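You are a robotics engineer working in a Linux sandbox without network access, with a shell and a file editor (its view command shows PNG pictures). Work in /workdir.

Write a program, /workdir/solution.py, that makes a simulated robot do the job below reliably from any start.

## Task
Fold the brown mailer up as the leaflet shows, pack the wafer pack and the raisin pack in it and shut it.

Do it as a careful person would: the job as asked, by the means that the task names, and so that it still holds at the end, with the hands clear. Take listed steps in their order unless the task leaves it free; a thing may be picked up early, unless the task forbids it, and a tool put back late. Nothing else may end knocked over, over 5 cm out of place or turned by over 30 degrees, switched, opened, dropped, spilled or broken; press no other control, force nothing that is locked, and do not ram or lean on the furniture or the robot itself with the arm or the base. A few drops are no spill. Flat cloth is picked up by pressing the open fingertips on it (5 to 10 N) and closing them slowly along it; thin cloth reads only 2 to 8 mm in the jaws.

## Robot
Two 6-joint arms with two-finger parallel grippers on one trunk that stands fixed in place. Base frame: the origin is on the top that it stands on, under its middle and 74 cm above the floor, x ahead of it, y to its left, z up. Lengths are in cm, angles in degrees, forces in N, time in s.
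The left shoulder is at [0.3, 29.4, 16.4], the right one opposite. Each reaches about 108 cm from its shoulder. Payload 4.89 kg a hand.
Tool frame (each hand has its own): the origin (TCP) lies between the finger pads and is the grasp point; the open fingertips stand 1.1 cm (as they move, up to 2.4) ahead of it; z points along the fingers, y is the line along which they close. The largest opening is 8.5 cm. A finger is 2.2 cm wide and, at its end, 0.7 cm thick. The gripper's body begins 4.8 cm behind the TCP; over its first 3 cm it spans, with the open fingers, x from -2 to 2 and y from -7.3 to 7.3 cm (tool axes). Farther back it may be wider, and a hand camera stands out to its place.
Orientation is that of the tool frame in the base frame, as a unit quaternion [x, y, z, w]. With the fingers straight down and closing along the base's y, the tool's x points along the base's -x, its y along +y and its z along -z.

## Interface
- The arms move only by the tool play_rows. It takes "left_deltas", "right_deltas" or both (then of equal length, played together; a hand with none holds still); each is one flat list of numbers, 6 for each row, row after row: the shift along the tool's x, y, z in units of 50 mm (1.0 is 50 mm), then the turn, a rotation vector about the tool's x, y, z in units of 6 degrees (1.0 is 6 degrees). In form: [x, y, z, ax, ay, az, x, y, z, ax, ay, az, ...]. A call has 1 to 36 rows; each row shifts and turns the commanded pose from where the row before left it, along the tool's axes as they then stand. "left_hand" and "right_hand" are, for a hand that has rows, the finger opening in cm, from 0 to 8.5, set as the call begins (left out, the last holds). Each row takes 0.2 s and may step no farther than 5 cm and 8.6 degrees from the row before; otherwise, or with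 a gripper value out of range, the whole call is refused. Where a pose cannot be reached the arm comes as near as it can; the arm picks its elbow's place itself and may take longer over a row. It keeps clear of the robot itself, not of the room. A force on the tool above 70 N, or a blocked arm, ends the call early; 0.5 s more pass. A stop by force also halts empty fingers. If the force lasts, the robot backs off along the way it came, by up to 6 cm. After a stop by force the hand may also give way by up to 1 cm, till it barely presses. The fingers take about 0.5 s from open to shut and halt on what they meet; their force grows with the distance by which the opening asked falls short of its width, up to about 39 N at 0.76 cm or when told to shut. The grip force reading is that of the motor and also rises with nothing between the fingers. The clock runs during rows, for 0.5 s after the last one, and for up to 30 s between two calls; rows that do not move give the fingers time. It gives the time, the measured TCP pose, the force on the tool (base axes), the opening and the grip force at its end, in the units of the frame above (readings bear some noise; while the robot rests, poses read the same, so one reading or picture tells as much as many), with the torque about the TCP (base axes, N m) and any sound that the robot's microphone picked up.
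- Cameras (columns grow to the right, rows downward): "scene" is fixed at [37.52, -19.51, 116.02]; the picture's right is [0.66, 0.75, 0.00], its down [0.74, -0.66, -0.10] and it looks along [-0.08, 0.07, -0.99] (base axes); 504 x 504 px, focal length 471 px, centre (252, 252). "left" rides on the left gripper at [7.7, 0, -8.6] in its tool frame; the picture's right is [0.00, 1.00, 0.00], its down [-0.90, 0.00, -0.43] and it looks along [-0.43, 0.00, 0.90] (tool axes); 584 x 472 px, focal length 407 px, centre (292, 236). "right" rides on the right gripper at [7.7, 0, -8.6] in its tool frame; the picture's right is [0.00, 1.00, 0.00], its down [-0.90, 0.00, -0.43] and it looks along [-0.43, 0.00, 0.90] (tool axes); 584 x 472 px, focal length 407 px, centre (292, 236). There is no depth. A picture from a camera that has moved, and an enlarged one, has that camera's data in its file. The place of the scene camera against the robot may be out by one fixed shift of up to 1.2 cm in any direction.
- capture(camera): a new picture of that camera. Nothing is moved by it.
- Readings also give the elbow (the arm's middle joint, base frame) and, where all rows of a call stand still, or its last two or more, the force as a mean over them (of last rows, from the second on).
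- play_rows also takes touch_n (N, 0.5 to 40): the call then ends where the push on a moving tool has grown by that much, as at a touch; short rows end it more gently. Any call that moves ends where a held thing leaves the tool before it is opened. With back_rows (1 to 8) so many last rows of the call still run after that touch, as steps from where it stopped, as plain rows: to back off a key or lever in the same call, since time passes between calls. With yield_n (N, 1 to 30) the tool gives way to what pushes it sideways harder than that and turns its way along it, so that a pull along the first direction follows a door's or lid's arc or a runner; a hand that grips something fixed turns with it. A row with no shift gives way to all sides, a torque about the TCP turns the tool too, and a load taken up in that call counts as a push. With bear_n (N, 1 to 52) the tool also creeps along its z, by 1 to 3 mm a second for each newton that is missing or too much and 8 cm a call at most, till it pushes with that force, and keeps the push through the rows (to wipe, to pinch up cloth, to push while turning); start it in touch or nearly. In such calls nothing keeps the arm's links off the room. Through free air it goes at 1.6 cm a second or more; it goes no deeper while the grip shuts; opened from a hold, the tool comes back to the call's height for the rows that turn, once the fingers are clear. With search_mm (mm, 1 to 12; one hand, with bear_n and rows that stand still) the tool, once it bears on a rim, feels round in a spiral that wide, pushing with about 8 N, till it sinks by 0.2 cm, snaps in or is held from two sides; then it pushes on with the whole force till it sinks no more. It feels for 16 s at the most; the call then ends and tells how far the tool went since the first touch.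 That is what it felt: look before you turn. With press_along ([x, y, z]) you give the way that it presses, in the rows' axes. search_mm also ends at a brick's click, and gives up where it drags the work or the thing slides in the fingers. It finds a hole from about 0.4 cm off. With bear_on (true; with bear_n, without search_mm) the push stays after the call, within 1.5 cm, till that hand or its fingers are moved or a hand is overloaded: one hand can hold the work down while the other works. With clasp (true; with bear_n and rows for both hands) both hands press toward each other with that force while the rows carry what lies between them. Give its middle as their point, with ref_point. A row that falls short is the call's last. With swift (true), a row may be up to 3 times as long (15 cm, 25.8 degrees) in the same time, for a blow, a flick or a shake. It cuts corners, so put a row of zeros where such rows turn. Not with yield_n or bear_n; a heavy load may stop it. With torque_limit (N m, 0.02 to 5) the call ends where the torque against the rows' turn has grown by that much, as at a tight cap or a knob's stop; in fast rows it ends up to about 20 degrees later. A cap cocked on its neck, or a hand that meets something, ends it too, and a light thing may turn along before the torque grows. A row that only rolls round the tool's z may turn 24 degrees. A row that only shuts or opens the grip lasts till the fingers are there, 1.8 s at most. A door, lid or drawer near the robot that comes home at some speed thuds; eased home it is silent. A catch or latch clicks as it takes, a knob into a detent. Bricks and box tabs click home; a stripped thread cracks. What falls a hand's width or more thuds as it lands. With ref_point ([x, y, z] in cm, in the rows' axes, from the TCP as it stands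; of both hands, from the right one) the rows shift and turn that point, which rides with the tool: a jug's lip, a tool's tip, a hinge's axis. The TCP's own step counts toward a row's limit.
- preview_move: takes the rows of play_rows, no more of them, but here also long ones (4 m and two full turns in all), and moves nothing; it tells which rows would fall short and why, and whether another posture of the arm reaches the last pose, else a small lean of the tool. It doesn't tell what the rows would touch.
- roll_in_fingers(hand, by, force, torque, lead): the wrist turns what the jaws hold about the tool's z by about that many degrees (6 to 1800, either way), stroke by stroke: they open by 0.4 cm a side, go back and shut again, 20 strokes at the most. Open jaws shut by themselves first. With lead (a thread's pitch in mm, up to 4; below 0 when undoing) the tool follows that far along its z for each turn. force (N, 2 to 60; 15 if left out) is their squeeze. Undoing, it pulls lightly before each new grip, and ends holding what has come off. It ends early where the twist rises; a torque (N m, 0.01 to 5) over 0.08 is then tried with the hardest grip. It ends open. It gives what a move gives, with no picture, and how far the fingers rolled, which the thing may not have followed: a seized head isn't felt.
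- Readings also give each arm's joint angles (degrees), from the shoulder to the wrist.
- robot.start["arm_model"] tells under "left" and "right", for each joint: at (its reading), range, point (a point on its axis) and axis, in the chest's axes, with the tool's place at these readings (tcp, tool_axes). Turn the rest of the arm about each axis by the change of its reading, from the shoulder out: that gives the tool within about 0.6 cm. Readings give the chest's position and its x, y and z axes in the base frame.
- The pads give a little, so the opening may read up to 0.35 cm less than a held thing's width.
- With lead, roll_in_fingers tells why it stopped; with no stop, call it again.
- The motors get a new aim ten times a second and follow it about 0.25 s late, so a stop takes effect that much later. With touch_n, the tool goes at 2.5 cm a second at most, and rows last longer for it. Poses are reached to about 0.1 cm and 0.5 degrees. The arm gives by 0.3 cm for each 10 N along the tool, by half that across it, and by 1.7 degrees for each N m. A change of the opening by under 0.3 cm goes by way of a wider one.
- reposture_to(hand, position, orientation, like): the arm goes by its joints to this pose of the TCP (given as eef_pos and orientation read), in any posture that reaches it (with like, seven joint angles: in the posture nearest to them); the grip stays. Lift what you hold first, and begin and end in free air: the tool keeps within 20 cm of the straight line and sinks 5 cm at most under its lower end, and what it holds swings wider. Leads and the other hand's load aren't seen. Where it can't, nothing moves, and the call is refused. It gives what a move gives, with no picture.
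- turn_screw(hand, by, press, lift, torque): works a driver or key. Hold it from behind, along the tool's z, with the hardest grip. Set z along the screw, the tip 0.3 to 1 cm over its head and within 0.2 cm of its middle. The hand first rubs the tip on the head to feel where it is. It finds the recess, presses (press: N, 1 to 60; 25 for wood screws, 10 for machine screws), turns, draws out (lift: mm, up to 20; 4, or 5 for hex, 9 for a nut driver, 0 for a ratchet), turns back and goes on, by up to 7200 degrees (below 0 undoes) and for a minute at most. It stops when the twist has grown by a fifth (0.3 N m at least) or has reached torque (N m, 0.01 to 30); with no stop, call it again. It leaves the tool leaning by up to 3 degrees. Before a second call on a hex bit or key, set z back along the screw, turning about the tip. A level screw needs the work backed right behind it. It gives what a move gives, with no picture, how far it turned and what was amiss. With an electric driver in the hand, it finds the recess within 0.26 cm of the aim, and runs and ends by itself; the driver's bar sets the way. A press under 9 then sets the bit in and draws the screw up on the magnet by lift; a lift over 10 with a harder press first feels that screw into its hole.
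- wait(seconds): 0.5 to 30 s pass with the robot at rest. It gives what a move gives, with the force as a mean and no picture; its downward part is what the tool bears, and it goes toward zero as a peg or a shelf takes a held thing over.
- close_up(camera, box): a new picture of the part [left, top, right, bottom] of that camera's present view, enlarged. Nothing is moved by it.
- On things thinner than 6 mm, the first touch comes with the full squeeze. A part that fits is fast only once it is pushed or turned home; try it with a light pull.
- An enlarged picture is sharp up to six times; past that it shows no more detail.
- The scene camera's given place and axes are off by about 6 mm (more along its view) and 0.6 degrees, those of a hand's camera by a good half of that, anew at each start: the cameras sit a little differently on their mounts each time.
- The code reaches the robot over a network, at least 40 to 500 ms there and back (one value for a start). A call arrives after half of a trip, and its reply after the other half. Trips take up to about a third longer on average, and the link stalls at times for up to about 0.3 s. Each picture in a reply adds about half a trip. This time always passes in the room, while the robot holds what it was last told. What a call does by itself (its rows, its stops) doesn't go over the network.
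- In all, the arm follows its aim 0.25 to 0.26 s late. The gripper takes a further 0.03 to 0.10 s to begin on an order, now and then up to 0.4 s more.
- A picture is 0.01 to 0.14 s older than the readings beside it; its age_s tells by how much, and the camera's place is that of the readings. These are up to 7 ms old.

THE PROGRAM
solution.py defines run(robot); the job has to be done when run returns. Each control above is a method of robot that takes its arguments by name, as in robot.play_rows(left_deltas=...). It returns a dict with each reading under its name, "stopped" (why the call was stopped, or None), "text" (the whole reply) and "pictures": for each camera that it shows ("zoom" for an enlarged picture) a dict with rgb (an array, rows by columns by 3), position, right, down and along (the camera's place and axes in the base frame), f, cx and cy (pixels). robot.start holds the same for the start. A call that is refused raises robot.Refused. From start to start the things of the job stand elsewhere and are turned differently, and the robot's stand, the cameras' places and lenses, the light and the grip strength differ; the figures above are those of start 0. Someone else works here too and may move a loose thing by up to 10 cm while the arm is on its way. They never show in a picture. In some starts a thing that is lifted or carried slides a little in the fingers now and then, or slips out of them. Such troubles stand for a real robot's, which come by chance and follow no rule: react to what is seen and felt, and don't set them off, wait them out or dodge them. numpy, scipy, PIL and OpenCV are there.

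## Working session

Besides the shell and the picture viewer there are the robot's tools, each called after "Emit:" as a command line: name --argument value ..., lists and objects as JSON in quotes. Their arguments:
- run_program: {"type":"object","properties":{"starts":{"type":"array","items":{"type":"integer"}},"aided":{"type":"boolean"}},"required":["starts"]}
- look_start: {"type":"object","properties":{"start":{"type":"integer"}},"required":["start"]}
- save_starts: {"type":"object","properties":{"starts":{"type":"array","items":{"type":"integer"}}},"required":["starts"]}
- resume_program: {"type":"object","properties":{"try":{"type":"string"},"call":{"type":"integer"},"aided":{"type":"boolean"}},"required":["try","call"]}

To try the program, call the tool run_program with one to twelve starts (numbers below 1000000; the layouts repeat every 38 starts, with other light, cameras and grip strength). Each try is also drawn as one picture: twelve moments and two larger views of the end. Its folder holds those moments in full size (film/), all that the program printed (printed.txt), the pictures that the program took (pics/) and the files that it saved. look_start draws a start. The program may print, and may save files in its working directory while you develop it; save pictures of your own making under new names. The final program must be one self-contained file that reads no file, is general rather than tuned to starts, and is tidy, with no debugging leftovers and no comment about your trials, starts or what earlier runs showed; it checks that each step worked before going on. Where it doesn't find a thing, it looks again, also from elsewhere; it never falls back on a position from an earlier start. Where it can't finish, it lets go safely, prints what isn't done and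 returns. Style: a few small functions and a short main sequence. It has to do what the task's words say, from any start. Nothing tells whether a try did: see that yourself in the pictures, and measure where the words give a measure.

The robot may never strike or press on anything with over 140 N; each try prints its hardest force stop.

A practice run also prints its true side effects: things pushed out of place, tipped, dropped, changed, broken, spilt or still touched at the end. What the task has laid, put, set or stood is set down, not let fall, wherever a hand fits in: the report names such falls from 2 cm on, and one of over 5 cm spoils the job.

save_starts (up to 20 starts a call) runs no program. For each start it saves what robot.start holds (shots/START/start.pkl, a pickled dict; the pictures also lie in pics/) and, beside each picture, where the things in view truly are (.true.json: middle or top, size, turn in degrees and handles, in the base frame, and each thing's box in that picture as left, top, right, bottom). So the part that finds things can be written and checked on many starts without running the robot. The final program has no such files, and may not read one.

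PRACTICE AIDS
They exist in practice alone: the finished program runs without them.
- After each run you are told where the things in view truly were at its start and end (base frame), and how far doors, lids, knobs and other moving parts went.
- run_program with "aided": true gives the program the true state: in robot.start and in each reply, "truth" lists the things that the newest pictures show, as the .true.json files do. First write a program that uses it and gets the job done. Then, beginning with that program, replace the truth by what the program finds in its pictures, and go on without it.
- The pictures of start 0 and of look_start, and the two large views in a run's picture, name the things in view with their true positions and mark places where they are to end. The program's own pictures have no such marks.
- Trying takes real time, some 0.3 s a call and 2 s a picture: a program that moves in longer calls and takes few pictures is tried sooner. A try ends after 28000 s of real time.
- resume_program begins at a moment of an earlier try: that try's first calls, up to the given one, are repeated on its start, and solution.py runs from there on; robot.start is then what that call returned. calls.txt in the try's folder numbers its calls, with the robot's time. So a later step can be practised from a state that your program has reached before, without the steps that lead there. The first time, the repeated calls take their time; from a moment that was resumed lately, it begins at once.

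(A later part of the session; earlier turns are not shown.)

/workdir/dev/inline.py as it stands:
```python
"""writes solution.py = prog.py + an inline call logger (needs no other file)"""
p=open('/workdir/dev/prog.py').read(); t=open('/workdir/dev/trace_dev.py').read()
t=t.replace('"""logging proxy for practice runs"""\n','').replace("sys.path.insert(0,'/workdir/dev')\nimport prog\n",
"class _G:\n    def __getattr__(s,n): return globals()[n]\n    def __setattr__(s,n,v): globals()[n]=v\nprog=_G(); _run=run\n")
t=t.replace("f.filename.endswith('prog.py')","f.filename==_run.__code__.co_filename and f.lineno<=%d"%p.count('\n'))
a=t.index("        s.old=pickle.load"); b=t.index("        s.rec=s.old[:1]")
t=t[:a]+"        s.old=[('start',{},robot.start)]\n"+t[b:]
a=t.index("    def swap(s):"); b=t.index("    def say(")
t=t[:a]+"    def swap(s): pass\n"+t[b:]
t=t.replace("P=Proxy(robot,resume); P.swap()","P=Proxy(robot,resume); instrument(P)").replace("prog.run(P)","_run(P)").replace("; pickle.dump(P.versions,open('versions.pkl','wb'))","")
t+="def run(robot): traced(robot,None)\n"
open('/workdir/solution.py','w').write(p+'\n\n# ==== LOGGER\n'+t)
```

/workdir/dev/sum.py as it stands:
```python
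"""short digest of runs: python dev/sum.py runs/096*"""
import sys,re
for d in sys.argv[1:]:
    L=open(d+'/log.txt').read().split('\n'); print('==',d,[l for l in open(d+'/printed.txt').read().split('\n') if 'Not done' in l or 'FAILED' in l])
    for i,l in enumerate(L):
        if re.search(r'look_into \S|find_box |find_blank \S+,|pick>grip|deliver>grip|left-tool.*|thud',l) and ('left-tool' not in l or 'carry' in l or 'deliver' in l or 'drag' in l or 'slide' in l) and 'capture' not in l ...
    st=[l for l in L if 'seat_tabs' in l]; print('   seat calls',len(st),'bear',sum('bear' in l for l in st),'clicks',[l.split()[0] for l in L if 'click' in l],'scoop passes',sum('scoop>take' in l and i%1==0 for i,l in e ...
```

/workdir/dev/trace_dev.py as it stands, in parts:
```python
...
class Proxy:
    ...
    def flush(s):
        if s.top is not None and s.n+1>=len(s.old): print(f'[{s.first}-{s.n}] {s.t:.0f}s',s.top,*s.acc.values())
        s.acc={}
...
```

```bash
cd /workdir; grep -nE "^(6[0-9]|7[0-9]|8[0-5]) |= (land|bear)" runs/097_start204/log.txt | sed -n 1,34p | cut -c1-230; echo; for r in 097_start204 097_start207 097_start208 096_start202; do echo == $r; grep -E "seat_tabs|roll_side" runs/$r/log.txt | grep -E "bear|click" | cut -c1-150; done
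```

```text
71:60 press>bear   r:16.1,-1.5,1.7 F-3,-2,41 o8.54/1 | 
72:61 fetch>drag_blank capture scene  | 
74:62 land>travel   l:27.9,2.2,13.9 F-1,-1,0 o4.99/0 | 
75:63 land>travel   l:28.4,2.0,3.9 F-1,-0,-0 o4.99/0 | 
76:64 scoop>land   l:28.3,2.0,3.3 F0,0,0 o4.99/0 | 
77:65 scoop>land   l:28.2,2.1,2.4 F-1,0,0 o4.99/0 | !! touch 9
78:    = land 6.72,0.02 
79:66 scoop>bear_on_edge   l:28.2,2.0,2.4 F1,2,3 o5.06/0 | 
80:67 scoop>bear_on_edge   l:27.5,2.3,2.4 F6,1,2 o5.12/3 | 
81:68 scoop>bear_on_edge   l:27.4,2.4,2.3 F12,-3,-0 o5.28/7 | 
82:69 scoop>bear_on_edge   l:27.3,2.5,2.3 F-0,2,2 o5.02/0 | !! stopped in row 3 (right hand): the force on the tool passed its limit at 70 N (the readings are from after the stop); the commanded pose is now the measured one
83:70 bear_on_edge>press   r:16.1,-1.5,1.7 F-0,-1,21 o8.57/0 | 
84:71 press>bear   r:16.1,-1.5,1.7 F-2,-2,40 o8.57/1 | 
85:72 scoop>bear_on_edge   l:27.1,2.5,2.3 F14,1,3 o5.27/6 | 
86:73 scoop>bear_on_edge   l:27.0,2.5,2.3 F16,0,2 o5.35/8 | 
87:    = bear_on_edge 4.95,5.65 
88:74 drag_blank>scoop   l:23.3,3.8,7.9 F-0,0,-1 o5.06/0 | 
89:75 drag_blank>scoop   l:27.8,2.0,4.9 F-0,0,0 o5.06/0 | 
90:76 drag_blank>scoop   l:26.5,2.6,2.7 F-1,0,0 o5.06/0 | 
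91:77 scoop>take   l:23.6,3.9,6.1 F6,-4,-2 o5.16/3 | 
92:78 take>grip   l:24.3,3.5,6.7 F27,-6,10 o1.07/24 | 
93:79 fetch>drag_blank   l:26.8,2.7,5.2 F5,8,11 o0.54/23 | 
94:80 make_way>travel   r:16.0,-1.5,3.1 F-0,0,-0 o8.5/0 | !! left-tool 2
95:81 make_way>travel   r:33.9,-35.9,36.0 F1,-0,1 o8.5/0 | 
96:82 make_way>travel   r:34.1,-36.0,36.0 F1,0,1 o8.5/0 | 
97:83 fetch>drag_blank   l:36.1,21.1,5.6 F-1,0,1 o0.31/21 | 
98:84 back_off>grip   l:36.2,21.1,5.6 F0,0,0 o4.01/0 | 
99:85 drag_blank>back_off   l:38.5,20.9,9.3 F-1,0,0 o4.01/0 | 
120:    = land 6.16,0.06 
125:    = bear_on_edge 4.73,5.55 
180:    = land 6.67,0.06 
185:    = bear_on_edge 5.10,5.91 
250:    = land 6.67,0.04 
255:    = bear_on_edge 5.29,6.03 

== 097_start204
185 seat_tabs>bear   r:24.9,7.4,3.5 F-3,-8,44 o1.15/9 | 
190 seat_tabs>bear   r:24.8,7.5,3.3 F-5,-13,44 o1.11/8 | 
195 seat_tabs>bear   r:24.9,7.4,3.3 F-0,-1,1 o0.96/7 | !! heard: click, click | left-tool 6
196 seat_tabs>bear   r:24.8,7.4,3.4 F-1,-4,3 o0.96/7 | !! left-tool 3
197 seat_tabs>bear   r:24.7,7.4,3.4 F3,-11,18 o0.96/7 | 
199 seat_tabs>bear   r:24.7,7.4,3.3 F1,-3,3 o0.96/7 | !! left-tool 4
200 seat_tabs>bear   r:24.7,7.4,3.3 F0,-4,8 o0.96/7 | !! left-tool 4
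201 seat_tabs>bear   r:24.6,7.5,3.2 F-3,-12,34 o0.96/7 | 
253 seat_tabs>bear   l:25.9,-6.8,3.2 F1,1,0 o0.97/6 | !! heard: click, click | left-tool 5
254 seat_tabs>bear   l:25.9,-6.9,3.2 F1,2,0 o0.97/6 | !! left-tool 4
255 seat_tabs>bear   l:25.8,-6.9,3.3 F3,8,11 o0.91/6 | 
257 seat_tabs>bear   l:25.7,-7.0,3.2 F0,4,4 o0.96/6 | !! left-tool 8
258 seat_tabs>bear   l:25.6,-7.0,3.2 F-5,8,15 o0.96/6 | 
== 097_start207
227 seat_tabs>bear   l:19.0,-8.7,3.4 F-6,13,44 o1.0/8 | 
232 seat_tabs>bear   l:19.0,-8.7,3.3 F-8,14,46 o0.94/8 | 
236 fold_side>seat_tabs   l:19.0,-8.7,3.3 F-0,2,1 o0.97/5 | !! heard: click, click | left-tool 4
240 seat_tabs>bear   l:18.9,-8.7,3.4 F1,3,0 o0.97/5 | !! left-tool 3
241 seat_tabs>bear   l:18.9,-8.7,3.3 F-0,6,3 o0.93/5 | !! left-tool 4
242 seat_tabs>bear   l:18.9,-8.7,3.3 F-1,5,2 o0.93/5 | !! left-tool 3
243 seat_tabs>bear   l:18.8,-8.7,3.3 F0,3,2 o0.93/5 | !! left-tool 1
245 seat_tabs>bear   l:18.9,-8.7,3.3 F-1,2,0 o0.93/5 | !! left-tool 3
246 seat_tabs>bear   l:18.9,-8.7,3.3 F-0,3,0 o0.97/6 | !! left-tool 3
247 seat_tabs>bear   l:18.9,-8.7,3.3 F1,3,2 o0.91/5 | !! left-tool 3
248 seat_tabs>bear   l:18.9,-8.8,3.3 F0,2,1 o0.94/5 | !! left-tool 2
300 seat_tabs>bear   r:20.5,7.0,3.4 F2,-3,2 o0.99/7 | !! left-tool 7
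301 seat_tabs>bear   r:20.4,7.0,3.3 F1,-4,1 o0.99/6 | !! heard: click, click | left-tool 2
302 seat_tabs>bear   r:20.4,7.0,3.3 F2,-4,1 o0.99/5 | !! left-tool 1
303 seat_tabs>bear   r:20.4,7.0,3.3 F0,-2,2 o0.99/5 | !! left-tool 1
305 seat_tabs>bear   r:20.3,7.1,3.3 F0,-2,1 o0.98/6 | !! left-tool 3
306 seat_tabs>bear   r:20.3,7.1,3.2 F1,-3,1 o0.93/4 | !! left-tool 4
307 seat_tabs>bear   r:20.4,7.1,3.2 F1,-3,4 o0.93/5 | !! left-tool 3
308 seat_tabs>bear   r:20.3,7.1,3.2 F-1,-9,12 o0.93/5 | 
== 097_start208
214 seat_tabs>bear   l:19.3,-8.6,3.3 F-1,2,4 o0.96/5 | !! left-tool 6
215 seat_tabs>bear   l:19.2,-8.6,3.3 F-1,2,3 o0.96/6 | !! heard: click, click | left-tool 3
216 seat_tabs>bear   l:19.1,-8.6,3.4 F-0,0,4 o0.96/6 | !! left-tool 1
217 seat_tabs>bear   l:19.1,-8.6,3.3 F-1,2,15 o0.96/6 | 
219 seat_tabs>bear   l:19.1,-8.6,3.2 F-1,1,4 o0.96/4 | !! left-tool 5
220 seat_tabs>bear   l:19.1,-8.6,3.2 F-0,1,3 o0.96/5 | !! left-tool 4
221 seat_tabs>bear   l:19.0,-8.6,3.3 F-2,4,15 o0.96/5 | 
272 seat_tabs>bear   r:20.4,6.9,3.5 F0,-3,2 o0.96/6 | !! left-tool 5
273 seat_tabs>bear   r:20.3,6.9,3.3 F1,-2,1 o0.96/6 | !! heard: click, click | left-tool 4
274 seat_tabs>bear   r:20.3,6.9,3.3 F0,-3,1 o0.96/6 | !! left-tool 1
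275 seat_tabs>bear   r:20.2,6.9,3.3 F-5,-10,15 o0.94/6 | 
277 seat_tabs>bear   r:20.3,7.0,3.3 F1,-3,-0 o0.95/6 | !! left-tool 4
278 seat_tabs>bear   r:20.3,7.0,3.2 F0,-2,2 o0.95/6 | !! left-tool 5
279 seat_tabs>bear   r:20.2,7.0,3.2 F-2,-8,16 o0.92/7 | 
== 096_start202
183 seat_tabs>bear   r:25.4,7.4,3.5 F-5,-7,44 o1.16/12 | 
188 seat_tabs>bear   r:25.4,7.3,3.4 F-6,-8,45 o0.97/15 | 
193 seat_tabs>bear   r:25.5,7.4,3.2 F-1,-2,4 o1.0/6 | !! heard: click, click | left-tool 5
194 seat_tabs>bear   r:25.4,7.4,3.3 F-0,-2,3 o1.0/6 | !! left-tool 4
195 seat_tabs>bear   r:25.3,7.4,3.3 F-2,-8,16 o0.94/7 | 
197 seat_tabs>bear   r:25.2,7.4,3.3 F0,-3,3 o0.98/7 | !! left-tool 5
198 seat_tabs>bear   r:25.3,7.4,3.2 F-1,-3,4 o0.98/7 | !! left-tool 4
199 seat_tabs>bear   r:25.2,7.5,3.2 F-3,-9,16 o0.98/7 | 
250 seat_tabs>bear   l:25.6,-6.9,3.2 F1,2,3 o1.01/7 | !! heard: click, click | left-tool 5
251 seat_tabs>bear   l:25.6,-6.9,3.2 F-0,0,0 o0.98/7 | !! left-tool 4
252 seat_tabs>bear   l:25.6,-6.9,3.2 F-4,1,11 o0.98/7 | 
254 seat_tabs>bear   l:25.8,-6.8,3.2 F-10,8,44 o0.92/7 | 
```

```bash
cd /workdir; sed -i "s/        if s.top is not None and s.n+1>=len(s.old): print(f'\[/        if s.top is not None and s.n+1>=len(s.old) and s.acc: print(f'[/" dev/trace_dev.py; grep -n "s.acc: print" dev/trace_dev.py | cut -c1-120; cp dev/prog.py dev/prog_098.py; python dev/inline.py; python -c "import solution"
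```

```text
61:        if s.top is not None and s.n+1>=len(s.old) and s.acc: print(f'[{s.first}-{s.n}] {s.t:.0f}s',s.top,*s.acc.valu
```

Emit:
run_program --starts '[245,227,209,210,211,212,213,214,215,216,217,218]'

```text
start 245: the program ran to its end; ended at 1000 s after 500 calls; force stops 0; side effects: none; picture: runs/098_start245/film.png
truly, at the start (base frame, cm): brown mailer middle [5.0, -21.1, 0.2], turned -128.0 degrees; wafer pack middle [6.8, 12.9, 0.9], turned -156.0 degrees; brown mailer inside top [5.3, -21.3, 0.3], turned -128.0 degrees; mailer leaflet middle [45.8, -7.5, 13.3], turned -78.0 degrees; brown mailer left lid wing middle [25.3, -23.4, 0.2], turned to 0.0 degrees (shut 90.0, open 0.0); brown mailer left back ear middle [18.9, -17.3, 0.2], turned to 0.0 degrees (shut 90.0, open 0.0); brown mailer left inner wall middle [16.8, -5.7, 0.2], turned to 0.0 degrees (shut 90.0, open 0.0); brown mailer left wall top middle [14.8, -8.4, 0.2], turned to 0.0 degrees (shut 90.0, open 0.0)
truly, at the end (base frame, cm): brown mailer middle [21.4, -4.3, 0.2], turned 115.0 degrees; wafer pack middle [19.5, -5.6, 1.2], turned 121.0 degrees; brown mailer inside top [21.0, -4.5, 0.3], turned 115.0 degrees; raisin pack middle [23.5, -3.1, 1.2], turned -65.0 degrees; brown mailer left wall top middle [25.2, -12.5, 6.4], turned to 91.2 degrees (shut 90.0, open 0.0); brown mailer left outer wall middle [25.3, -12.8, 3.3], turned to 89.5 degrees (shut 90.0, open 0.0); brown mailer left lid wing middle [24.2, -11.6, 4.2], turned to 99.4 degrees (shut 90.0, open 0.0); brown mailer left inner wall middle [25.0, -12.2, 3.3], turned to 88.2 degrees (shut 90.0, open 0.0); brown mailer left front ear middle [28.3, -11.0, 3.4], turned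 to 89.4 degrees (shut 90.0, open 0.0); mailer leaflet middle [47.2, -6.5, 13.3], turned -83.0 degrees
truly, parts that move: brown mailer left lid wing turns from 90 (shut) to 0 (open) degrees: 0 at the start, 0 to 172 on the way, 99.4 at the end; brown mailer left back ear turns from 90 (shut) to 0 (open) degrees: 0 at the start, -58.9 to 165 on the way, 89.5 at the end; brown mailer left inner wall turns from 90 (shut) to 0 (open) degrees: 0 at the start, -0.2 to 138 on the way, 88.2 at the end; brown mailer left wall top turns from 90 (shut) to 0 (open) degrees: 0 at the start, 0 to 92.9 on the way, 91.2 at the end; brown mailer tuck flap turns from 90 (shut) to 0 (open) degrees: -0 at the start, -19.6 to 114.5 on the way, 85.2 at the end; brown mailer lid turns from 90 (shut) to 0 (open) degrees: -0 at the start, -44.4 to 93.4 on the way, 93.3 at the end; brown mailer back wall turns from 90 (shut) to 0 (open) degrees: -0 at the start, -0 to 155.2 on the way, 86.5 at the end; brown mailer left outer wall turns from 90 (shut) to 0 (open) degrees: -0 at the start, -0 to 90.5 on the way, 89.5 at the end

start 227: the program ran to its end; ended at 873 s after 433 calls; force stops 0; side effects: none; picture: runs/098_start227/film.png
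truly, at the start (base frame, cm): brown mailer middle [3.6, -20.9, 0.2], turned -77.0 degrees; wafer pack middle [23.9, 19.9, 0.9], turned 163.0 degrees; brown mailer inside top [4.0, -20.8, 0.3], turned -77.0 degrees; raisin pack middle [21.0, -39.1, 0.9], turned 71.0 degrees; mailer leaflet middle [44.5, -11.6, 13.3], turned -90.0 degrees; brown mailer tuck flap middle [28.6, -15.0, 0.2], turned to -0.0 degrees (shut 90.0, open 0.0); brown mailer left lid wing middle [18.1, -6.6, 0.2], turned to 0.0 degrees (shut 90.0, open 0.0); brown mailer lid middle [20.5, -16.9, 0.2], turned to -0.0 degrees (shut 90.0, open 0.0); brown mailer right lid wing middle [23.0, -27.1, 0.2], turned to 0.0 degrees (shut 90.0, open 0.0); brown mailer back wall middle [12.1, -18.9, 0.2], turned to -0.0 degrees (shut 90.0, open 0.0); brown mailer left back ear middle [9.3, -7.7, 0.2], turned to 0.0 degrees (shut 90.0, open 0.0); brown mailer right back ear middle [14.6, -30.1, 0.2], turned to 0.0 degrees (shut 90.0, open 0.0)
truly, at the end (base frame, cm): brown mailer middle [21.5, -4.1, 0.2], turned 111.0 degrees; wafer pack middle [19.4, -5.6, 1.2], turned 118.0 degrees; brown mailer inside top [21.2, -4.2, 0.3], turned 111.0 degrees; raisin pack middle [23.1, -3.5, 1.2], turned 115.0 degrees; mailer leaflet middle [44.6, -11.6, 13.3], turned -90.0 degrees; brown mailer left wall top middle [24.8, -12.5, 6.4], turned to 91.8 degrees (shut 90.0, open 0.0); brown mailer left outer wall middle [25.0, -12.8, 3.3], turned to 89.5 degrees (shut 90.0, open 0.0); brown mailer left lid wing middle [24.2, -11.9, 4.0], turned to 89.0 degrees (shut 90.0, open 0.0); brown mailer left front ear middle [28.0, -11.2, 3.4], turned to 89.5 degrees (shut 90.0, open 0.0); brown mailer left inner wall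 middle [24.7, -12.1, 3.3], turned to 87.6 degrees (shut 90.0, open 0.0)
truly, parts that move: brown mailer tuck flap turns from 90 (shut) to 0 (open) degrees: -0 at the start, -20.1 to 112.3 on the way, 85.5 at the end; brown mailer left lid wing turns from 90 (shut) to 0 (open) degrees: 0 at the start, 0 to 89 on the way, 89 at the end; brown mailer lid turns from 90 (shut) to 0 (open) degrees: -0 at the start, -44.6 to 93.6 on the way, 93.5 at the end; brown mailer right lid wing turns from 90 (shut) to 0 (open) degrees: 0 at the start, -1.1 to 170.1 on the way, 97.1 at the end; brown mailer back wall turns from 90 (shut) to 0 (open) degrees: -0 at the start, -0.1 to 155.8 on the way, 87.9 at the end; brown mailer left back ear turns from 90 (shut) to 0 (open) degrees: 0 at the start, 0 to 89.5 on the way, 89.5 at the end; brown mailer right back ear turns from 90 (shut) to 0 (open) degrees: 0 at the start, -61 to 162.5 on the way, 89.5 at the end; brown mailer right outer wall turns from 90 (shut) to 0 (open) degrees: -0 at the start, -0 to 90.5 on the way, 89.5 at the end

start 209: the program ran to its end; ended at 759 s after 384 calls; force stops 1, the hardest at 70 N; side effects: none; picture: runs/098_start209/film.png
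truly, at the start (base frame, cm): brown mailer middle [24.2, 1.6, 0.2], turned 71.0 degrees; wafer pack middle [20.0, -31.8, 0.9], turned -77.0 degrees; brown mailer inside top [23.8, 1.7, 0.3], turned 71.0 degrees; raisin pack middle [24.1, 29.0, 0.9], turned -84.0 degrees; brown mailer left front ear middle [28.6, -12.1, 0.2], turned to -0.0 degrees (shut 90.0, open 0.0); brown mailer front wall middle [32.5, -1.3, 0.2], turned to 0.0 degrees (shut 90.0, open 0.0)
truly, at the end (base frame, cm): brown mailer middle [25.0, 4.2, 0.2], turned 65.0 degrees; brown mailer right wall top middle [28.8, 12.4, 6.4], turned to 91.3 degrees (shut 90.0, open 0.0); brown mailer right back ear middle [25.7, 13.9, 3.4], turned to 89.4 degrees (shut 90.0, open 0.0); brown mailer right outer wall middle [29.0, 12.7, 3.3], turned to 89.5 degrees (shut 90.0, open 0.0); brown mailer right inner wall middle [28.7, 12.1, 3.3], turned to 88.1 degrees (shut 90.0, open 0.0); brown mailer right front ear middle [31.9, 11.0, 3.4], turned to 89.4 degrees (shut 90.0, open 0.0); brown mailer lid middle [24.4, 4.5, 6.5], turned to 94.6 degrees (shut 90.0, open 0.0)
truly, parts that move: brown mailer left front ear turns from 90 (shut) to 0 (open) degrees: -0 at the start, -57.5 to 156.8 on the way, 89.4 at the end; brown mailer front wall turns from 90 (shut) to 0 (open) degrees: 0 at the start, 0 to 157 on the way, 84.4 at the end; brown mailer right inner wall turns from 90 (shut) to 0 (open) degrees: 0 at the start, -0.1 to 137.2 on the way, 88.1 at the end; brown mailer right wall top turns from 90 (shut) to 0 (open) degrees: 0 at the start, -0.1 to 92.6 on the way, 91.3 at the end; brown mailer right outer wall turns from 90 (shut) to 0 (open) degrees: -0 at the start, -0.1 to 90.5 on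 the way, 89.5 at the end; brown mailer right back ear turns from 90 (shut) to 0 (open) degrees: 0 at the start, -63 to 150.4 on the way, 89.4 at the end; brown mailer right front ear turns from 90 (shut) to 0 (open) degrees: -0 at the start, -57.5 to 165.7 on the way, 89.4 at the end; brown mailer right lid wing turns from 90 (shut) to 0 (open) degrees: 0 at the start, 0 to 172 on the way, 97.2 at the end
   ! 165 ['fold_side', 'roll_side'] stopped in row 1 (left hand): the force on the tool passed its limit at 70 N (the readings are from after the stop); the commanded pose is now the measured one

start 210: the program ran to its end; ended at 829 s after 423 calls; force stops 0; side effects: none; picture: runs/098_start210/film.png
truly, at the start (base frame, cm): brown mailer middle [22.7, 1.0, 0.2], turned 64.0 degrees; wafer pack middle [28.6, -32.3, 0.9], turned 163.0 degrees; brown mailer inside top [22.3, 1.2, 0.3], turned 64.0 degrees; raisin pack middle [32.0, 32.5, 0.9], turned 119.0 degrees; brown mailer right inner wall middle [31.3, 18.4, 0.2], turned to 0.0 degrees (shut 90.0, open 0.0); brown mailer right wall top middle [29.7, 15.4, 0.2], turned to 0.0 degrees (shut 90.0, open 0.0); brown mailer right front ear middle [35.5, 7.5, 0.2], turned to -0.0 degrees (shut 90.0, open 0.0); brown mailer right outer wall middle [28.2, 12.2, 0.2], turned to -0.0 degrees (shut 90.0, open 0.0); brown mailer right back ear middle [20.0, 15.2, 0.2], turned to 0.0 degrees (shut 90.0, open 0.0); brown mailer front wall middle [30.5, -2.9, 0.2], turned to 0.0 degrees (shut 90.0, open 0.0)
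truly, at the end (base frame, cm): brown mailer middle [25.1, 4.1, 0.2], turned 66.0 degrees; brown mailer right wall top middle [28.8, 12.3, 6.5], turned to 89.7 degrees (shut 90.0, open 0.0); brown mailer right back ear middle [25.7, 13.7, 3.4], turned to 89.5 degrees (shut 90.0, open 0.0); brown mailer right outer wall middle [28.9, 12.6, 3.3], turned to 89.5 degrees (shut 90.0, open 0.0); brown mailer right inner wall middle [28.6, 12.0, 3.4], turned to 89.6 degrees (shut 90.0, open 0.0); brown mailer right front ear middle [31.9, 10.9, 3.4], turned to 89.4 degrees (shut 90.0, open 0.0); brown mailer lid middle [24.5, 4.4, 6.3], turned to 96.5 degrees (shut 90.0, open 0.0)
truly, parts that move: brown mailer right inner wall turns from 90 (shut) to 0 (open) degrees: 0 at the start, -0.1 to 137 on the way, 89.6 at the end; brown mailer right wall top turns from 90 (shut) to 0 (open) degrees: 0 at the start, -0.1 to 92 on the way, 89.7 at the end; brown mailer right front ear turns from 90 (shut) to 0 (open) degrees: -0 at the start, -71 to 162.3 on the way, 89.4 at the end; brown mailer right outer wall turns from 90 (shut) to 0 (open) degrees: -0 at the start, -0.1 to 90.5 on the way, 89.5 at the end; brown mailer right back ear turns from 90 (shut) to 0 (open) degrees: 0 at the start, -61.7 to 154.2 on the way, 89.5 at the end; brown mailer front wall turns from 90 (shut) to 0 (open) degrees: 0 at the start, 0 to 160.6 on the way, 84.6 at the end; brown mailer right lid wing turns from 90 (shut) to 0 (open) degrees: 0 at the start, 0 to 172 on the way, 97.3 at the end; brown mailer back wall turns from 90 (shut) to 0 (open) degrees: -0 at the start, -0 to 156 on the way, 85.1 at the end

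start 211: the program ran to its end; ended at 818 s after 391 calls; force stops 0; side effects: none; picture: runs/098_start211/film.png
truly, at the start (base frame, cm): brown mailer middle [22.1, -6.1, 0.2], turned 68.0 degrees; wafer pack middle [3.9, -26.9, 0.9], turned -88.0 degrees; brown mailer inside top [21.8, -6.0, 0.3], turned 68.0 degrees; raisin pack middle [23.5, 37.3, 0.9], turned -160.0 degrees; brown mailer right front ear middle [34.5, 1.3, 0.2], turned to -0.0 degrees (shut 90.0, open 0.0); brown mailer right inner wall middle [29.4, 11.9, 0.2], turned to 0.0 degrees (shut 90.0, open 0.0); brown mailer right wall top middle [28.1, 8.7, 0.2], turned to 0.0 degrees (shut 90.0, open 0.0); brown mailer right outer wall middle [26.8, 5.5, 0.2], turned to -0.0 degrees (shut 90.0, open 0.0)
truly, at the end (base frame, cm): brown mailer middle [25.0, 4.3, 0.2], turned 64.0 degrees; brown mailer right wall top middle [28.8, 12.4, 6.5], turned to 90.4 degrees (shut 90.0, open 0.0); brown mailer right outer wall middle [29.0, 12.7, 3.3], turned to 89.5 degrees (shut 90.0, open 0.0); brown mailer right inner wall middle [28.7, 12.1, 3.4], turned to 88.9 degrees (shut 90.0, open 0.0); brown mailer right front ear middle [31.9, 10.9, 3.4], turned to 89.4 degrees (shut 90.0, open 0.0); brown mailer lid middle [24.4, 4.5, 6.4], turned to 94.7 degrees (shut 90.0, open 0.0)
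truly, parts that move: brown mailer right front ear turns from 90 (shut) to 0 (open) degrees: -0 at the start, -68.2 to 159.9 on the way, 89.4 at the end; brown mailer right inner wall turns from 90 (shut) to 0 (open) degrees: 0 at the start, -0.1 to 136.9 on the way, 88.9 at the end; brown mailer right wall top turns from 90 (shut) to 0 (open) degrees: 0 at the start, 0 to 91.8 on the way, 90.4 at the end; brown mailer right outer wall turns from 90 (shut) to 0 (open) degrees: -0 at the start, -0 to 90.5 on the way, 89.5 at the end; brown mailer right back ear turns from 90 (shut) to 0 (open) degrees: 0 at the start, -67.5 to 155.6 on the way, 89.5 at the end; brown mailer right lid wing turns from 90 (shut) to 0 (open) degrees: 0 at the start, 0 to 170.4 on the way, 97.1 at the end; brown mailer back wall turns from 90 (shut) to 0 (open) degrees: -0 at the start, -0 to 157.8 on the way, 85.4 at the end; brown mailer front wall turns from 90 (shut) to 0 (open) degrees: 0 at the start, 0 to 160 on the way, 84.6 at the end

start 212: the program ran to its end; ended at 725 s after 354 calls; force stops 0; side effects: none; picture: runs/098_start212/film.png
truly, at the start (base frame, cm): brown mailer middle [23.7, -12.0, 0.2], turned 75.0 degrees; wafer pack middle [33.2, -38.3, 0.9], turned -79.0 degrees; brown mailer inside top [23.3, -11.9, 0.3], turned 75.0 degrees; raisin pack middle [22.5, 30.6, 0.9], turned 48.0 degrees; brown mailer right front ear middle [35.1, -3.2, 0.2], turned to -0.0 degrees (shut 90.0, open 0.0); brown mailer right inner wall middle [28.9, 6.8, 0.2], turned to 0.0 degrees (shut 90.0, open 0.0); brown mailer right wall top middle [28.0, 3.5, 0.2], turned to 0.0 degrees (shut 90.0, open 0.0)
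truly, at the end (base frame, cm): brown mailer middle [24.9, 4.1, 0.2], turned 65.0 degrees; brown mailer right wall top middle [28.7, 12.3, 6.4], turned to 91.3 degrees (shut 90.0, open 0.0); brown mailer right outer wall middle [28.8, 12.6, 3.3], turned to 89.5 degrees (shut 90.0, open 0.0); brown mailer right inner wall middle [28.5, 11.9, 3.3], turned to 88.1 degrees (shut 90.0, open 0.0); brown mailer right front ear middle [31.8, 10.8, 3.4], turned to 89.5 degrees (shut 90.0, open 0.0); brown mailer lid middle [24.4, 4.3, 6.6], turned to 91.9 degrees (shut 90.0, open 0.0)
truly, parts that move: brown mailer right front ear turns from 90 (shut) to 0 (open) degrees: -0 at the start, -72 to 156.6 on the way, 89.5 at the end; brown mailer right inner wall turns from 90 (shut) to 0 (open) degrees: 0 at the start, 0 to 136 on the way, 88.1 at the end; brown mailer right wall top turns from 90 (shut) to 0 (open) degrees: 0 at the start, 0 to 92.8 on the way, 91.3 at the end; brown mailer right outer wall turns from 90 (shut) to 0 (open) degrees: -0 at the start, -0.1 to 90.5 on the way, 89.5 at the end; brown mailer right back ear turns from 90 (shut) to 0 (open) degrees: 0 at the start, -61 to 155 on the way, 89.5 at the end; brown mailer right lid wing turns from 90 (shut) to 0 (open) degrees: 0 at the start, 0 to 172 on the way, 100.6 at the end; brown mailer left front ear turns from 90 (shut) to 0 (open) degrees: -0 at the start, -72 to 152.6 on the way, 89.4 at the end; brown mailer left outer wall turns from 90 (shut) to 0 (open) degrees: -0 at the start, -0.1 to 90.5 on the way, 89.5 at the end
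   ! 163 ['seat_tabs', 'grip'] right hand out of reach, approached as far as the arm can: row 1 (row 1: the arm can't take that pose from this posture; short by 0.0 cm and 3.0 degrees)

start 213: the program ran to its end; ended at 679 s after 309 calls; force stops 1, the hardest at 70 N; side effects: none; picture: runs/098_start213/film.png
truly, at the start (base frame, cm): brown mailer middle [15.1, 5.6, 0.2], turned 68.0 degrees; wafer pack middle [0.9, -26.5, 0.9], turned -56.0 degrees; brown mailer inside top [14.8, 5.7, 0.3], turned 68.0 degrees; raisin pack middle [20.6, 37.6, 0.9], turned -91.0 degrees
truly, at the end (base frame, cm): brown mailer middle [24.4, 4.3, 0.2], turned 65.0 degrees; wafer pack middle [0.9, -26.5, 0.9], turned -56.0 degrees; brown mailer inside top [24.0, 4.4, 0.3], turned 65.0 degrees; raisin pack middle [28.6, 44.8, 0.9], turned -120.0 degrees; brown mailer right lid wing middle [21.9, 14.1, 12.4], turned to 98.4 degrees (shut 90.0, open 0.0); brown mailer tuck flap middle [16.1, 8.1, 18.7], turned to 60.6 degrees (shut 90.0, open 0.0); brown mailer right wall top middle [28.2, 12.5, 6.4], turned to 91.2 degrees (shut 90.0, open 0.0); brown mailer right back ear middle [25.1, 13.9, 3.4], turned to 89.5 degrees (shut 90.0, open 0.0); brown mailer right outer wall middle [28.3, 12.8, 3.3], turned to 89.5 degrees (shut 90.0, open 0.0); brown mailer right inner wall middle [28.0, 12.1, 3.3], turned to 88.2 degrees (shut 90.0, open 0.0); brown mailer lid middle [16.7, 7.8, 11.4], turned to -20.1 degrees (shut 90.0, open 0.0)
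truly, parts that move: brown mailer right inner wall turns from 90 (shut) to 0 (open) degrees: 0 at the start, -0.1 to 137.2 on the way, 88.2 at the end; brown mailer right wall top turns from 90 (shut) to 0 (open) degrees: 0 at the start, -0.1 to 92.5 on the way, 91.2 at the end; brown mailer right front ear turns from 90 (shut) to 0 (open) degrees: -0 at the start, -67.8 to 165.3 on the way, 89.4 at the end; brown mailer right outer wall turns from 90 (shut) to 0 (open) degrees: -0 at the start, -0.1 to 90.5 on the way, 89.5 at the end; brown mailer right back ear turns from 90 (shut) to 0 (open) degrees: 0 at the start, -59.2 to 155 on the way, 89.5 at the end; brown mailer front wall turns from 90 (shut) to 0 (open) degrees: 0 at the start, 0 to 159.8 on the way, 84.8 at the end; brown mailer back wall turns from 90 (shut) to 0 (open) degrees: -0 at the start, -0.1 to 155.3 on the way, 85.3 at the end; brown mailer left front ear turns from 90 (shut) to 0 (open) degrees: -0 at the start, -67.8 to 150.3 on the way, 89.4 at the end
   ! 169 ['fold_side', 'roll_side'] stopped in row 1 (left hand): the force on the tool passed its limit at 70 N (the readings are from after the stop); the commanded pose is now the measured one
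FAILED at call 309 Failure('no clear way for the right arm') @ pack_box:1173>put_in:1155>move_pack:652>pick:607>travel:328>route:281
Not done: packing it, shutting it (no clear way for the right arm)

start 214: the program ran to its end; ended at 900 s after 375 calls; force stops 0; side effects: none; picture: runs/098_start214/film.png
truly, at the start (base frame, cm): brown mailer middle [27.5, -6.3, 0.2], turned 77.0 degrees; wafer pack middle [22.4, -42.1, 0.9], turned -123.0 degrees; brown mailer inside top [27.2, -6.2, 0.3], turned 77.0 degrees; raisin pack middle [23.0, 33.6, 0.9], turned -99.0 degrees; brown mailer right front ear middle [38.6, 3.0, 0.2], turned to -0.0 degrees (shut 90.0, open 0.0); brown mailer right inner wall middle [31.9, 12.6, 0.2], turned to 0.0 degrees (shut 90.0, open 0.0); brown mailer right wall top middle [31.1, 9.3, 0.2], turned to 0.0 degrees (shut 90.0, open 0.0); brown mailer front wall middle [36.1, -8.3, 0.2], turned to 0.0 degrees (shut 90.0, open 0.0); brown mailer right outer wall middle [30.3, 5.9, 0.2], turned to -0.0 degrees (shut 90.0, open 0.0); brown mailer right back ear middle [21.7, 6.8, 0.2], turned to 0.0 degrees (shut 90.0, open 0.0); brown mailer left front ear middle [33.4, -19.4, 0.2], turned to -0.0 degrees (shut 90.0, open 0.0)
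truly, at the end (base frame, cm): brown mailer middle [25.1, 4.0, 0.2], turned 65.0 degrees; brown mailer right wall top middle [28.9, 12.2, 6.5], turned to 90.9 degrees (shut 90.0, open 0.0); brown mailer right back ear middle [25.9, 13.6, 3.4], turned to 89.5 degrees (shut 90.0, open 0.0); brown mailer right outer wall middle [29.1, 12.5, 3.3], turned to 89.5 degrees (shut 90.0, open 0.0); brown mailer right inner wall middle [28.8, 11.8, 3.3], turned to 88.5 degrees (shut 90.0, open 0.0); brown mailer right front ear middle [32.0, 10.7, 3.4], turned to 89.4 degrees (shut 90.0, open 0.0); brown mailer lid middle [24.5, 4.3, 6.5], turned to 94.4 degrees (shut 90.0, open 0.0)
truly, parts that move: brown mailer right front ear turns from 90 (shut) to 0 (open) degrees: -0 at the start, -67.4 to 154.2 on the way, 89.4 at the end; brown mailer right inner wall turns from 90 (shut) to 0 (open) degrees: 0 at the start, -0.1 to 137.6 on the way, 88.5 at the end; brown mailer right wall top turns from 90 (shut) to 0 (open) degrees: 0 at the start, -0.1 to 92.6 on the way, 90.9 at the end; brown mailer front wall turns from 90 (shut) to 0 (open) degrees: 0 at the start, 0 to 159.6 on the way, 84.8 at the end; brown mailer right outer wall turns from 90 (shut) to 0 (open) degrees: -0 at the start, -0.1 to 90.5 on the way, 89.5 at the end; brown mailer right back ear turns from 90 (shut) to 0 (open) degrees: 0 at the start, -60.6 to 158.9 on the way, 89.5 at the end; brown mailer left front ear turns from 90 (shut) to 0 (open) degrees: -0 at the start, -67.4 to 155.5 on the way, 89.4 at the end; brown mailer right lid wing turns from 90 (shut) to 0 (open) degrees: 0 at the start, 0 to 170.5 on the way, 98.7 at the end

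start 215: the program ran to its end; ended at 59 s after 36 calls; force stops 0; side effects: none; picture: runs/098_start215/film.png
truly, at the start (base frame, cm): brown mailer middle [24.4, 2.2, 0.2], turned 116.0 degrees; wafer pack middle [15.3, -26.8, 0.9], turned 129.0 degrees; brown mailer inside top [24.0, 2.0, 0.3], turned 116.0 degrees; raisin pack middle [28.5, 36.5, 0.9], turned -53.0 degrees; brown mailer left front ear middle [37.2, -4.4, 0.2], turned to -0.0 degrees (shut 90.0, open 0.0); brown mailer left inner wall middle [32.8, -15.3, 0.2], turned to 0.0 degrees (shut 90.0, open 0.0); brown mailer left wall top middle [31.3, -12.2, 0.2], turned to 0.0 degrees (shut 90.0, open 0.0); brown mailer left outer wall middle [29.8, -9.0, 0.2], turned to -0.0 degrees (shut 90.0, open 0.0); brown mailer front wall middle [32.3, 6.0, 0.2], turned to 0.0 degrees (shut 90.0, open 0.0)
truly, at the end (base frame, cm): brown mailer middle [24.4, 2.2, 0.2], turned 116.0 degrees; wafer pack middle [28.1, -45.4, 0.9], turned 11.0 degrees; brown mailer inside top [24.0, 2.0, 0.3], turned 116.0 degrees; raisin pack middle [28.5, 36.5, 0.9], turned -53.0 degrees; brown mailer left inner wall middle [32.8, -15.3, 0.2], turned to 0.0 degrees (shut 90.0, open 0.0); brown mailer left wall top middle [31.3, -12.2, 0.2], turned to 0.0 degrees (shut 90.0, open 0.0); brown mailer left back ear middle [21.6, -11.9, 0.2], turned to 0.0 degrees (shut 90.0, open 0.0); brown mailer left lid wing middle [13.2, -14.9, 0.2], turned to 0.0 degrees (shut 90.0, open 0.0); brown mailer left outer wall middle [29.8, -9.0, 0.2], turned to -0.0 degrees (shut 90.0, open 0.0); brown mailer left front ear middle [37.2, -4.4, 0.2], turned to -0.0 degrees (shut 90.0, open 0.0)
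truly, parts that move: brown mailer left front ear turns from 90 (shut) to 0 (open) degrees: -0 at the start, -0 to -0 on the way, -0 at the end; brown mailer left inner wall turns from 90 (shut) to 0 (open) degrees: 0 at the start, 0 to 0 on the way, 0 at the end; brown mailer left wall top turns from 90 (shut) to 0 (open) degrees: 0 at the start, 0 to 0 on the way, 0 at the end; brown mailer left outer wall turns from 90 (shut) to 0 (open) degrees: -0 at the start, -0 to -0 on the way, -0 at the end; brown mailer front wall turns from 90 (shut) to 0 (open) degrees: 0 at the start, 0 to 0 on the way, 0 at the end; brown mailer right front ear turns from 90 (shut) to 0 (open) degrees: -0 at the start, -0 to -0 on the way, -0 at the end; brown mailer right inner wall turns from 90 (shut) to 0 (open) degrees: 0 at the start, 0 to 0 on the way, 0 at the end; brown mailer right wall top turns from 90 (shut) to 0 (open) degrees: 0 at the start, 0 to 0 on the way, 0 at the end
   ! 32 ['lay', 'back_off'] left hand out of reach, approached as far as the arm can: row 2 (row 2: joint 3 at its end (1 is at the shoulder); short by 1.1 cm and 0.0 degrees)
FAILED at call 32 Failure("a pose is out of the left arm's reach") @ fetch:874>drag_blank:832>park:661>move_pack:653>lay:638>make_way:340>travel:328>route:268>check:22
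   ! 34 ['let_go', 'back_off'] left hand out of reach, approached as far as the arm can: row 1 (row 1: joint 3 at its end (1 is at the shoulder); short by 1.6 cm and 0.0 degrees)
   ! 36 ['let_go', 'back_off'] left hand out of reach, approached as far as the arm can: row 1 (row 1: joint 3 at its end (1 is at the shoulder); short by 1.7 cm and 0.0 degrees)
Not done: folding the mailer, packing it, shutting it (a pose is out of the left arm's reach)

start 216: the program ran to its end; ended at 892 s after 407 calls; force stops 0; side effects: none; picture: runs/098_start216/film.png
truly, at the start (base frame, cm): brown mailer middle [24.1, 9.4, 0.2], turned 114.0 degrees; wafer pack middle [15.4, -23.7, 0.9], turned 71.0 degrees; brown mailer inside top [23.7, 9.2, 0.3], turned 114.0 degrees; raisin pack middle [20.8, 41.3, 0.9], turned -110.0 degrees; brown mailer left front ear middle [36.7, 2.4, 0.2], turned to -0.0 degrees (shut 90.0, open 0.0); brown mailer left inner wall middle [31.9, -8.3, 0.2], turned to 0.0 degrees (shut 90.0, open 0.0); brown mailer left wall top middle [30.6, -5.2, 0.2], turned to 0.0 degrees (shut 90.0, open 0.0); brown mailer left outer wall middle [29.2, -2.0, 0.2], turned to -0.0 degrees (shut 90.0, open 0.0); brown mailer front wall middle [32.1, 13.0, 0.2], turned to 0.0 degrees (shut 90.0, open 0.0)
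truly, at the end (base frame, cm): brown mailer middle [24.3, 4.7, 0.2], turned 65.0 degrees; brown mailer right wall top middle [28.2, 12.9, 6.5], turned to 90.6 degrees (shut 90.0, open 0.0); brown mailer right back ear middle [25.1, 14.3, 3.4], turned to 89.4 degrees (shut 90.0, open 0.0); brown mailer right outer wall middle [28.3, 13.2, 3.3], turned to 89.5 degrees (shut 90.0, open 0.0); brown mailer right inner wall middle [28.0, 12.5, 3.3], turned to 88.7 degrees (shut 90.0, open 0.0); brown mailer right front ear middle [31.3, 11.4, 3.4], turned to 89.4 degrees (shut 90.0, open 0.0); brown mailer lid middle [23.7, 5.0, 6.5], turned to 94.7 degrees (shut 90.0, open 0.0)
truly, parts that move: brown mailer left front ear turns from 90 (shut) to 0 (open) degrees: -0 at the start, -66.1 to 154.4 on the way, 89.4 at the end; brown mailer left inner wall turns from 90 (shut) to 0 (open) degrees: 0 at the start, 0 to 131.8 on the way, 90.2 at the end; brown mailer left wall top turns from 90 (shut) to 0 (open) degrees: 0 at the start, -1.3 to 90.6 on the way, 89.1 at the end; brown mailer left outer wall turns from 90 (shut) to 0 (open) degrees: -0 at the start, -0.1 to 90.5 on the way, 89.5 at the end; brown mailer front wall turns from 90 (shut) to 0 (open) degrees: 0 at the start, 0 to 159.4 on the way, 84.2 at the end; brown mailer right front ear turns from 90 (shut) to 0 (open) degrees: -0 at the start, -66.1 to 164.5 on the way, 89.4 at the end; brown mailer right outer wall turns from 90 (shut) to 0 (open) degrees: -0 at the start, -0.1 to 90.5 on the way, 89.5 at the end; brown mailer right wall top turns from 90 (shut) to 0 (open) degrees: 0 at the start, -0.1 to 92.5 on the way, 90.6 at the end

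start 217: the program ran to its end; ended at 964 s after 425 calls; force stops 0; side effects: none; picture: runs/098_start217/film.png
truly, at the start (base frame, cm): brown mailer middle [3.6, 21.3, 0.2], turned -107.0 degrees; wafer pack middle [26.7, 40.0, 0.9], turned 22.0 degrees; raisin pack middle [13.0, -6.1, 0.9], turned 10.0 degrees; mailer leaflet middle [48.4, 2.0, 13.3], turned -89.0 degrees; brown mailer tuck flap middle [28.2, 13.8, 0.2], turned to -0.0 degrees (shut 90.0, open 0.0)
truly, at the end (base frame, cm): brown mailer middle [21.4, -4.5, 0.2], turned 111.0 degrees; wafer pack middle [19.0, -5.1, 1.2], turned -66.0 degrees; brown mailer inside top [21.0, -4.7, 0.3], turned 111.0 degrees; raisin pack middle [22.7, -3.4, 1.2], turned 115.0 degrees; brown mailer left wall top middle [24.7, -12.9, 6.4], turned to 92.2 degrees (shut 90.0, open 0.0); brown mailer left outer wall middle [24.8, -13.2, 3.3], turned to 89.6 degrees (shut 90.0, open 0.0); brown mailer left lid wing middle [24.4, -12.0, 4.1], turned to 93.3 degrees (shut 90.0, open 0.0); brown mailer left front ear middle [27.9, -11.7, 3.4], turned to 89.5 degrees (shut 90.0, open 0.0); brown mailer left inner wall middle [24.6, -12.6, 3.3], turned to 87.2 degrees (shut 90.0, open 0.0)
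truly, parts that move: brown mailer tuck flap turns from 90 (shut) to 0 (open) degrees: -0 at the start, -19.1 to 112.6 on the way, 90.4 at the end; brown mailer left lid wing turns from 90 (shut) to 0 (open) degrees: 0 at the start, 0 to 172 on the way, 93.3 at the end; brown mailer lid turns from 90 (shut) to 0 (open) degrees: -0 at the start, -45.1 to 88.8 on the way, 88.7 at the end; brown mailer left back ear turns from 90 (shut) to 0 (open) degrees: 0 at the start, -63.9 to 158.4 on the way, 89.5 at the end; brown mailer back wall turns from 90 (shut) to 0 (open) degrees: -0 at the start, -0.1 to 156.7 on the way, 91.2 at the end; brown mailer right lid wing turns from 90 (shut) to 0 (open) degrees: 0 at the start, -0.9 to 172 on the way, 98.8 at the end; brown mailer left outer wall turns from 90 (shut) to 0 (open) degrees: -0 at the start, -0.1 to 90.5 on the way, 89.6 at the end; brown mailer left wall top turns from 90 (shut) to 0 (open) degrees: 0 at the start, 0 to 93.6 on the way, 92.2 at the end

start 218: the program ran to its end; ended at 843 s after 412 calls; force stops 0; side effects: none; picture: runs/098_start218/film.png
truly, at the start (base frame, cm): brown mailer middle [22.5, 5.2, 0.2], turned 107.0 degrees; wafer pack middle [9.9, -26.2, 0.9], turned -124.0 degrees; brown mailer inside top [22.1, 5.1, 0.3], turned 107.0 degrees; raisin pack middle [24.6, 38.6, 0.9], turned 135.0 degrees; brown mailer left front ear middle [34.2, -3.2, 0.2], turned to -0.0 degrees (shut 90.0, open 0.0); brown mailer front wall middle [30.8, 7.8, 0.2], turned to 0.0 degrees (shut 90.0, open 0.0); brown mailer right front ear middle [27.3, 18.7, 0.2], turned to -0.0 degrees (shut 90.0, open 0.0); brown mailer left inner wall middle [28.3, -13.3, 0.2],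 turned to 0.0 degrees (shut 90.0, open 0.0); brown mailer left wall top middle [27.2, -10.1, 0.2], turned to 0.0 degrees (shut 90.0, open 0.0); brown mailer left outer wall middle [26.2, -6.7, 0.2], turned to -0.0 degrees (shut 90.0, open 0.0)
truly, at the end (base frame, cm): brown mailer middle [25.0, 4.2, 0.2], turned 65.0 degrees; brown mailer right wall top middle [28.8, 12.4, 6.5], turned to 90.4 degrees (shut 90.0, open 0.0); brown mailer right back ear middle [25.7, 13.8, 3.4], turned to 89.5 degrees (shut 90.0, open 0.0); brown mailer right outer wall middle [28.9, 12.7, 3.3], turned to 89.5 degrees (shut 90.0, open 0.0); brown mailer right lid wing middle [27.8, 11.7, 4.1], turned to 97.3 degrees (shut 90.0, open 0.0); brown mailer right inner wall middle [28.6, 12.1, 3.4], turned to 88.9 degrees (shut 90.0, open 0.0); brown mailer right front ear middle [31.9, 11.0, 3.4], turned to 89.4 degrees (shut 90.0, open 0.0); brown mailer lid middle [24.4, 4.5, 6.4], turned to 94.6 degrees (shut 90.0, open 0.0)
truly, parts that move: brown mailer left front ear turns from 90 (shut) to 0 (open) degrees: -0 at the start, -68.9 to 149.3 on the way, 89.4 at the end; brown mailer front wall turns from 90 (shut) to 0 (open) degrees: 0 at the start, 0 to 160 on the way, 84.8 at the end; brown mailer right front ear turns from 90 (shut) to 0 (open) degrees: -0 at the start, -68.9 to 154.8 on the way, 89.4 at the end; brown mailer left inner wall turns from 90 (shut) to 0 (open) degrees: 0 at the start, 0 to 131.6 on the way, 94.2 at the end; brown mailer left wall top turns from 90 (shut) to 0 (open) degrees: 0 at the start, -1.3 to 86.6 on the way, 85.1 at the end; brown mailer left outer wall turns from 90 (shut) to 0 (open) degrees: -0 at the start, -0.1 to 90.5 on the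 way, 89.5 at the end; brown mailer right wall top turns from 90 (shut) to 0 (open) degrees: 0 at the start, 0 to 92.4 on the way, 90.4 at the end; brown mailer right inner wall turns from 90 (shut) to 0 (open) degrees: 0 at the start, 0 to 137.2 on the way, 88.9 at the end
```

```bash
cd /workdir; python dev/sum.py runs/098* | grep -v "pick>grip\|deliver>grip\|find_blank"
```

```text
== runs/098_start209 []
   = look_into 0.22,-0.34
   = look_into -0.00,-1.75
   = find_box 25.00,4.00,65.00 113.64
   = find_box 25.00,4.00,65.00 0.0
   seat calls 28 bear 6 clicks ['184', '239'] scoop passes 4 nudges 0
== runs/098_start210 []
   = look_into 0.09,-0.04
   362 deliver>carry   r:28.0,23.6,5.4 F0,-1,0 o5.58/0 | !! left-tool 12
   = look_into None
   = look_into -0.28,-1.89
   = find_box 25.00,4.00,65.00 114.72
   = find_box 25.00,4.00,65.00 0.0
   seat calls 30 bear 10 clicks ['194', '255'] scoop passes 4 nudges 0
== runs/098_start211 []
   = look_into -0.04,-0.78
   = look_into -0.48,-1.73
   = find_box 25.00,4.00,65.00 114.0
   = find_box 25.00,4.00,65.00 0.0
   seat calls 26 bear 5 clicks ['189', '246'] scoop passes 4 nudges 0
== runs/098_start212 []
   = look_into -0.10,0.08
   = look_into 0.43,-1.73
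   = find_box 25.00,4.00,65.00 113.52
   = find_box 25.00,4.00,65.00 6.800000000000001
   seat calls 26 bear 5 clicks ['162', '219'] scoop passes 4 nudges 0
== runs/098_start213 ["FAILED at call 309 Failure('no clear way for the right arm') @ pack_box:1173>put_in:1155>move_pack:652>pick:607>travel:328>route:281", 'Not done: packing it, shutting it (no clear way for the right arm)']
   seat calls 28 bear 6 clicks ['188', '243'] scoop passes 4 nudges 0
== runs/098_start214 []
   = look_into 0.42,-0.55
   = look_into 0.32,-1.54
   = find_box 25.00,4.00,65.00 114.84
   = find_box 25.00,4.00,65.00 0.0
   seat calls 25 bear 7 clicks ['172', '228'] scoop passes 4 nudges 0
== runs/098_start215 ['FAILED at call 32 Failure("a pose is out of the left arm\'s reach") @ fetch:874>drag_blank:832>park:661>move_pack:653>lay:638>make_way:340>travel:328>route:268>check:22', "Not done: folding the mailer, packing it, shutting it (a pose is out of the left arm's reach)"]
   seat calls 0 bear 0 clicks [] scoop passes 0 nudges 0
== runs/098_start216 []
   = look_into 0.22,-0.44
   = look_into 0.04,-2.26
   = find_box 24.05,4.88,64.81 112.8
   = find_box 24.05,4.88,64.81 0.0
   seat calls 23 bear 5 clicks ['188', '244'] scoop passes 4 nudges 0
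== runs/098_start217 []
   = look_into -0.18,-0.10
   = look_into -0.12,-1.85
   = find_box 21.50,-4.00,115.00 111.44
   = find_box 21.50,-4.00,115.00 12.399999999999999
   seat calls 28 bear 6 clicks ['213', '270'] scoop passes 4 nudges 0
== runs/098_start218 []
   = look_into 0.45,-0.06
   = look_into -0.19,-1.23
   = find_box 25.00,4.00,65.00 114.6
   = find_box 25.00,4.00,65.00 0.0
   seat calls 35 bear 12 clicks ['194', '257'] scoop passes 4 nudges 0
== runs/098_start227 []
   = look_into -0.43,-0.21
   = look_into 0.07,-1.58
   = find_box 21.50,-4.00,115.00 109.36
   = find_box 21.44,-4.18,110.88 7.840000000000003
   seat calls 37 bear 8 clicks ['225', '281'] scoop passes 4 nudges 0
== runs/098_start245 []
   = look_into -0.10,-0.00
   440 deliver>carry   l:28.6,-23.7,5.2 F0,0,0 o5.56/0 | !! left-tool 12
   = look_into None
   = look_into 0.14,-1.81
   = find_box 21.05,-4.65,115.18 107.2
   = find_box 21.05,-4.65,115.18 0.0
   seat calls 29 bear 7 clicks ['254', '310'] scoop passes 4 nudges 1
```

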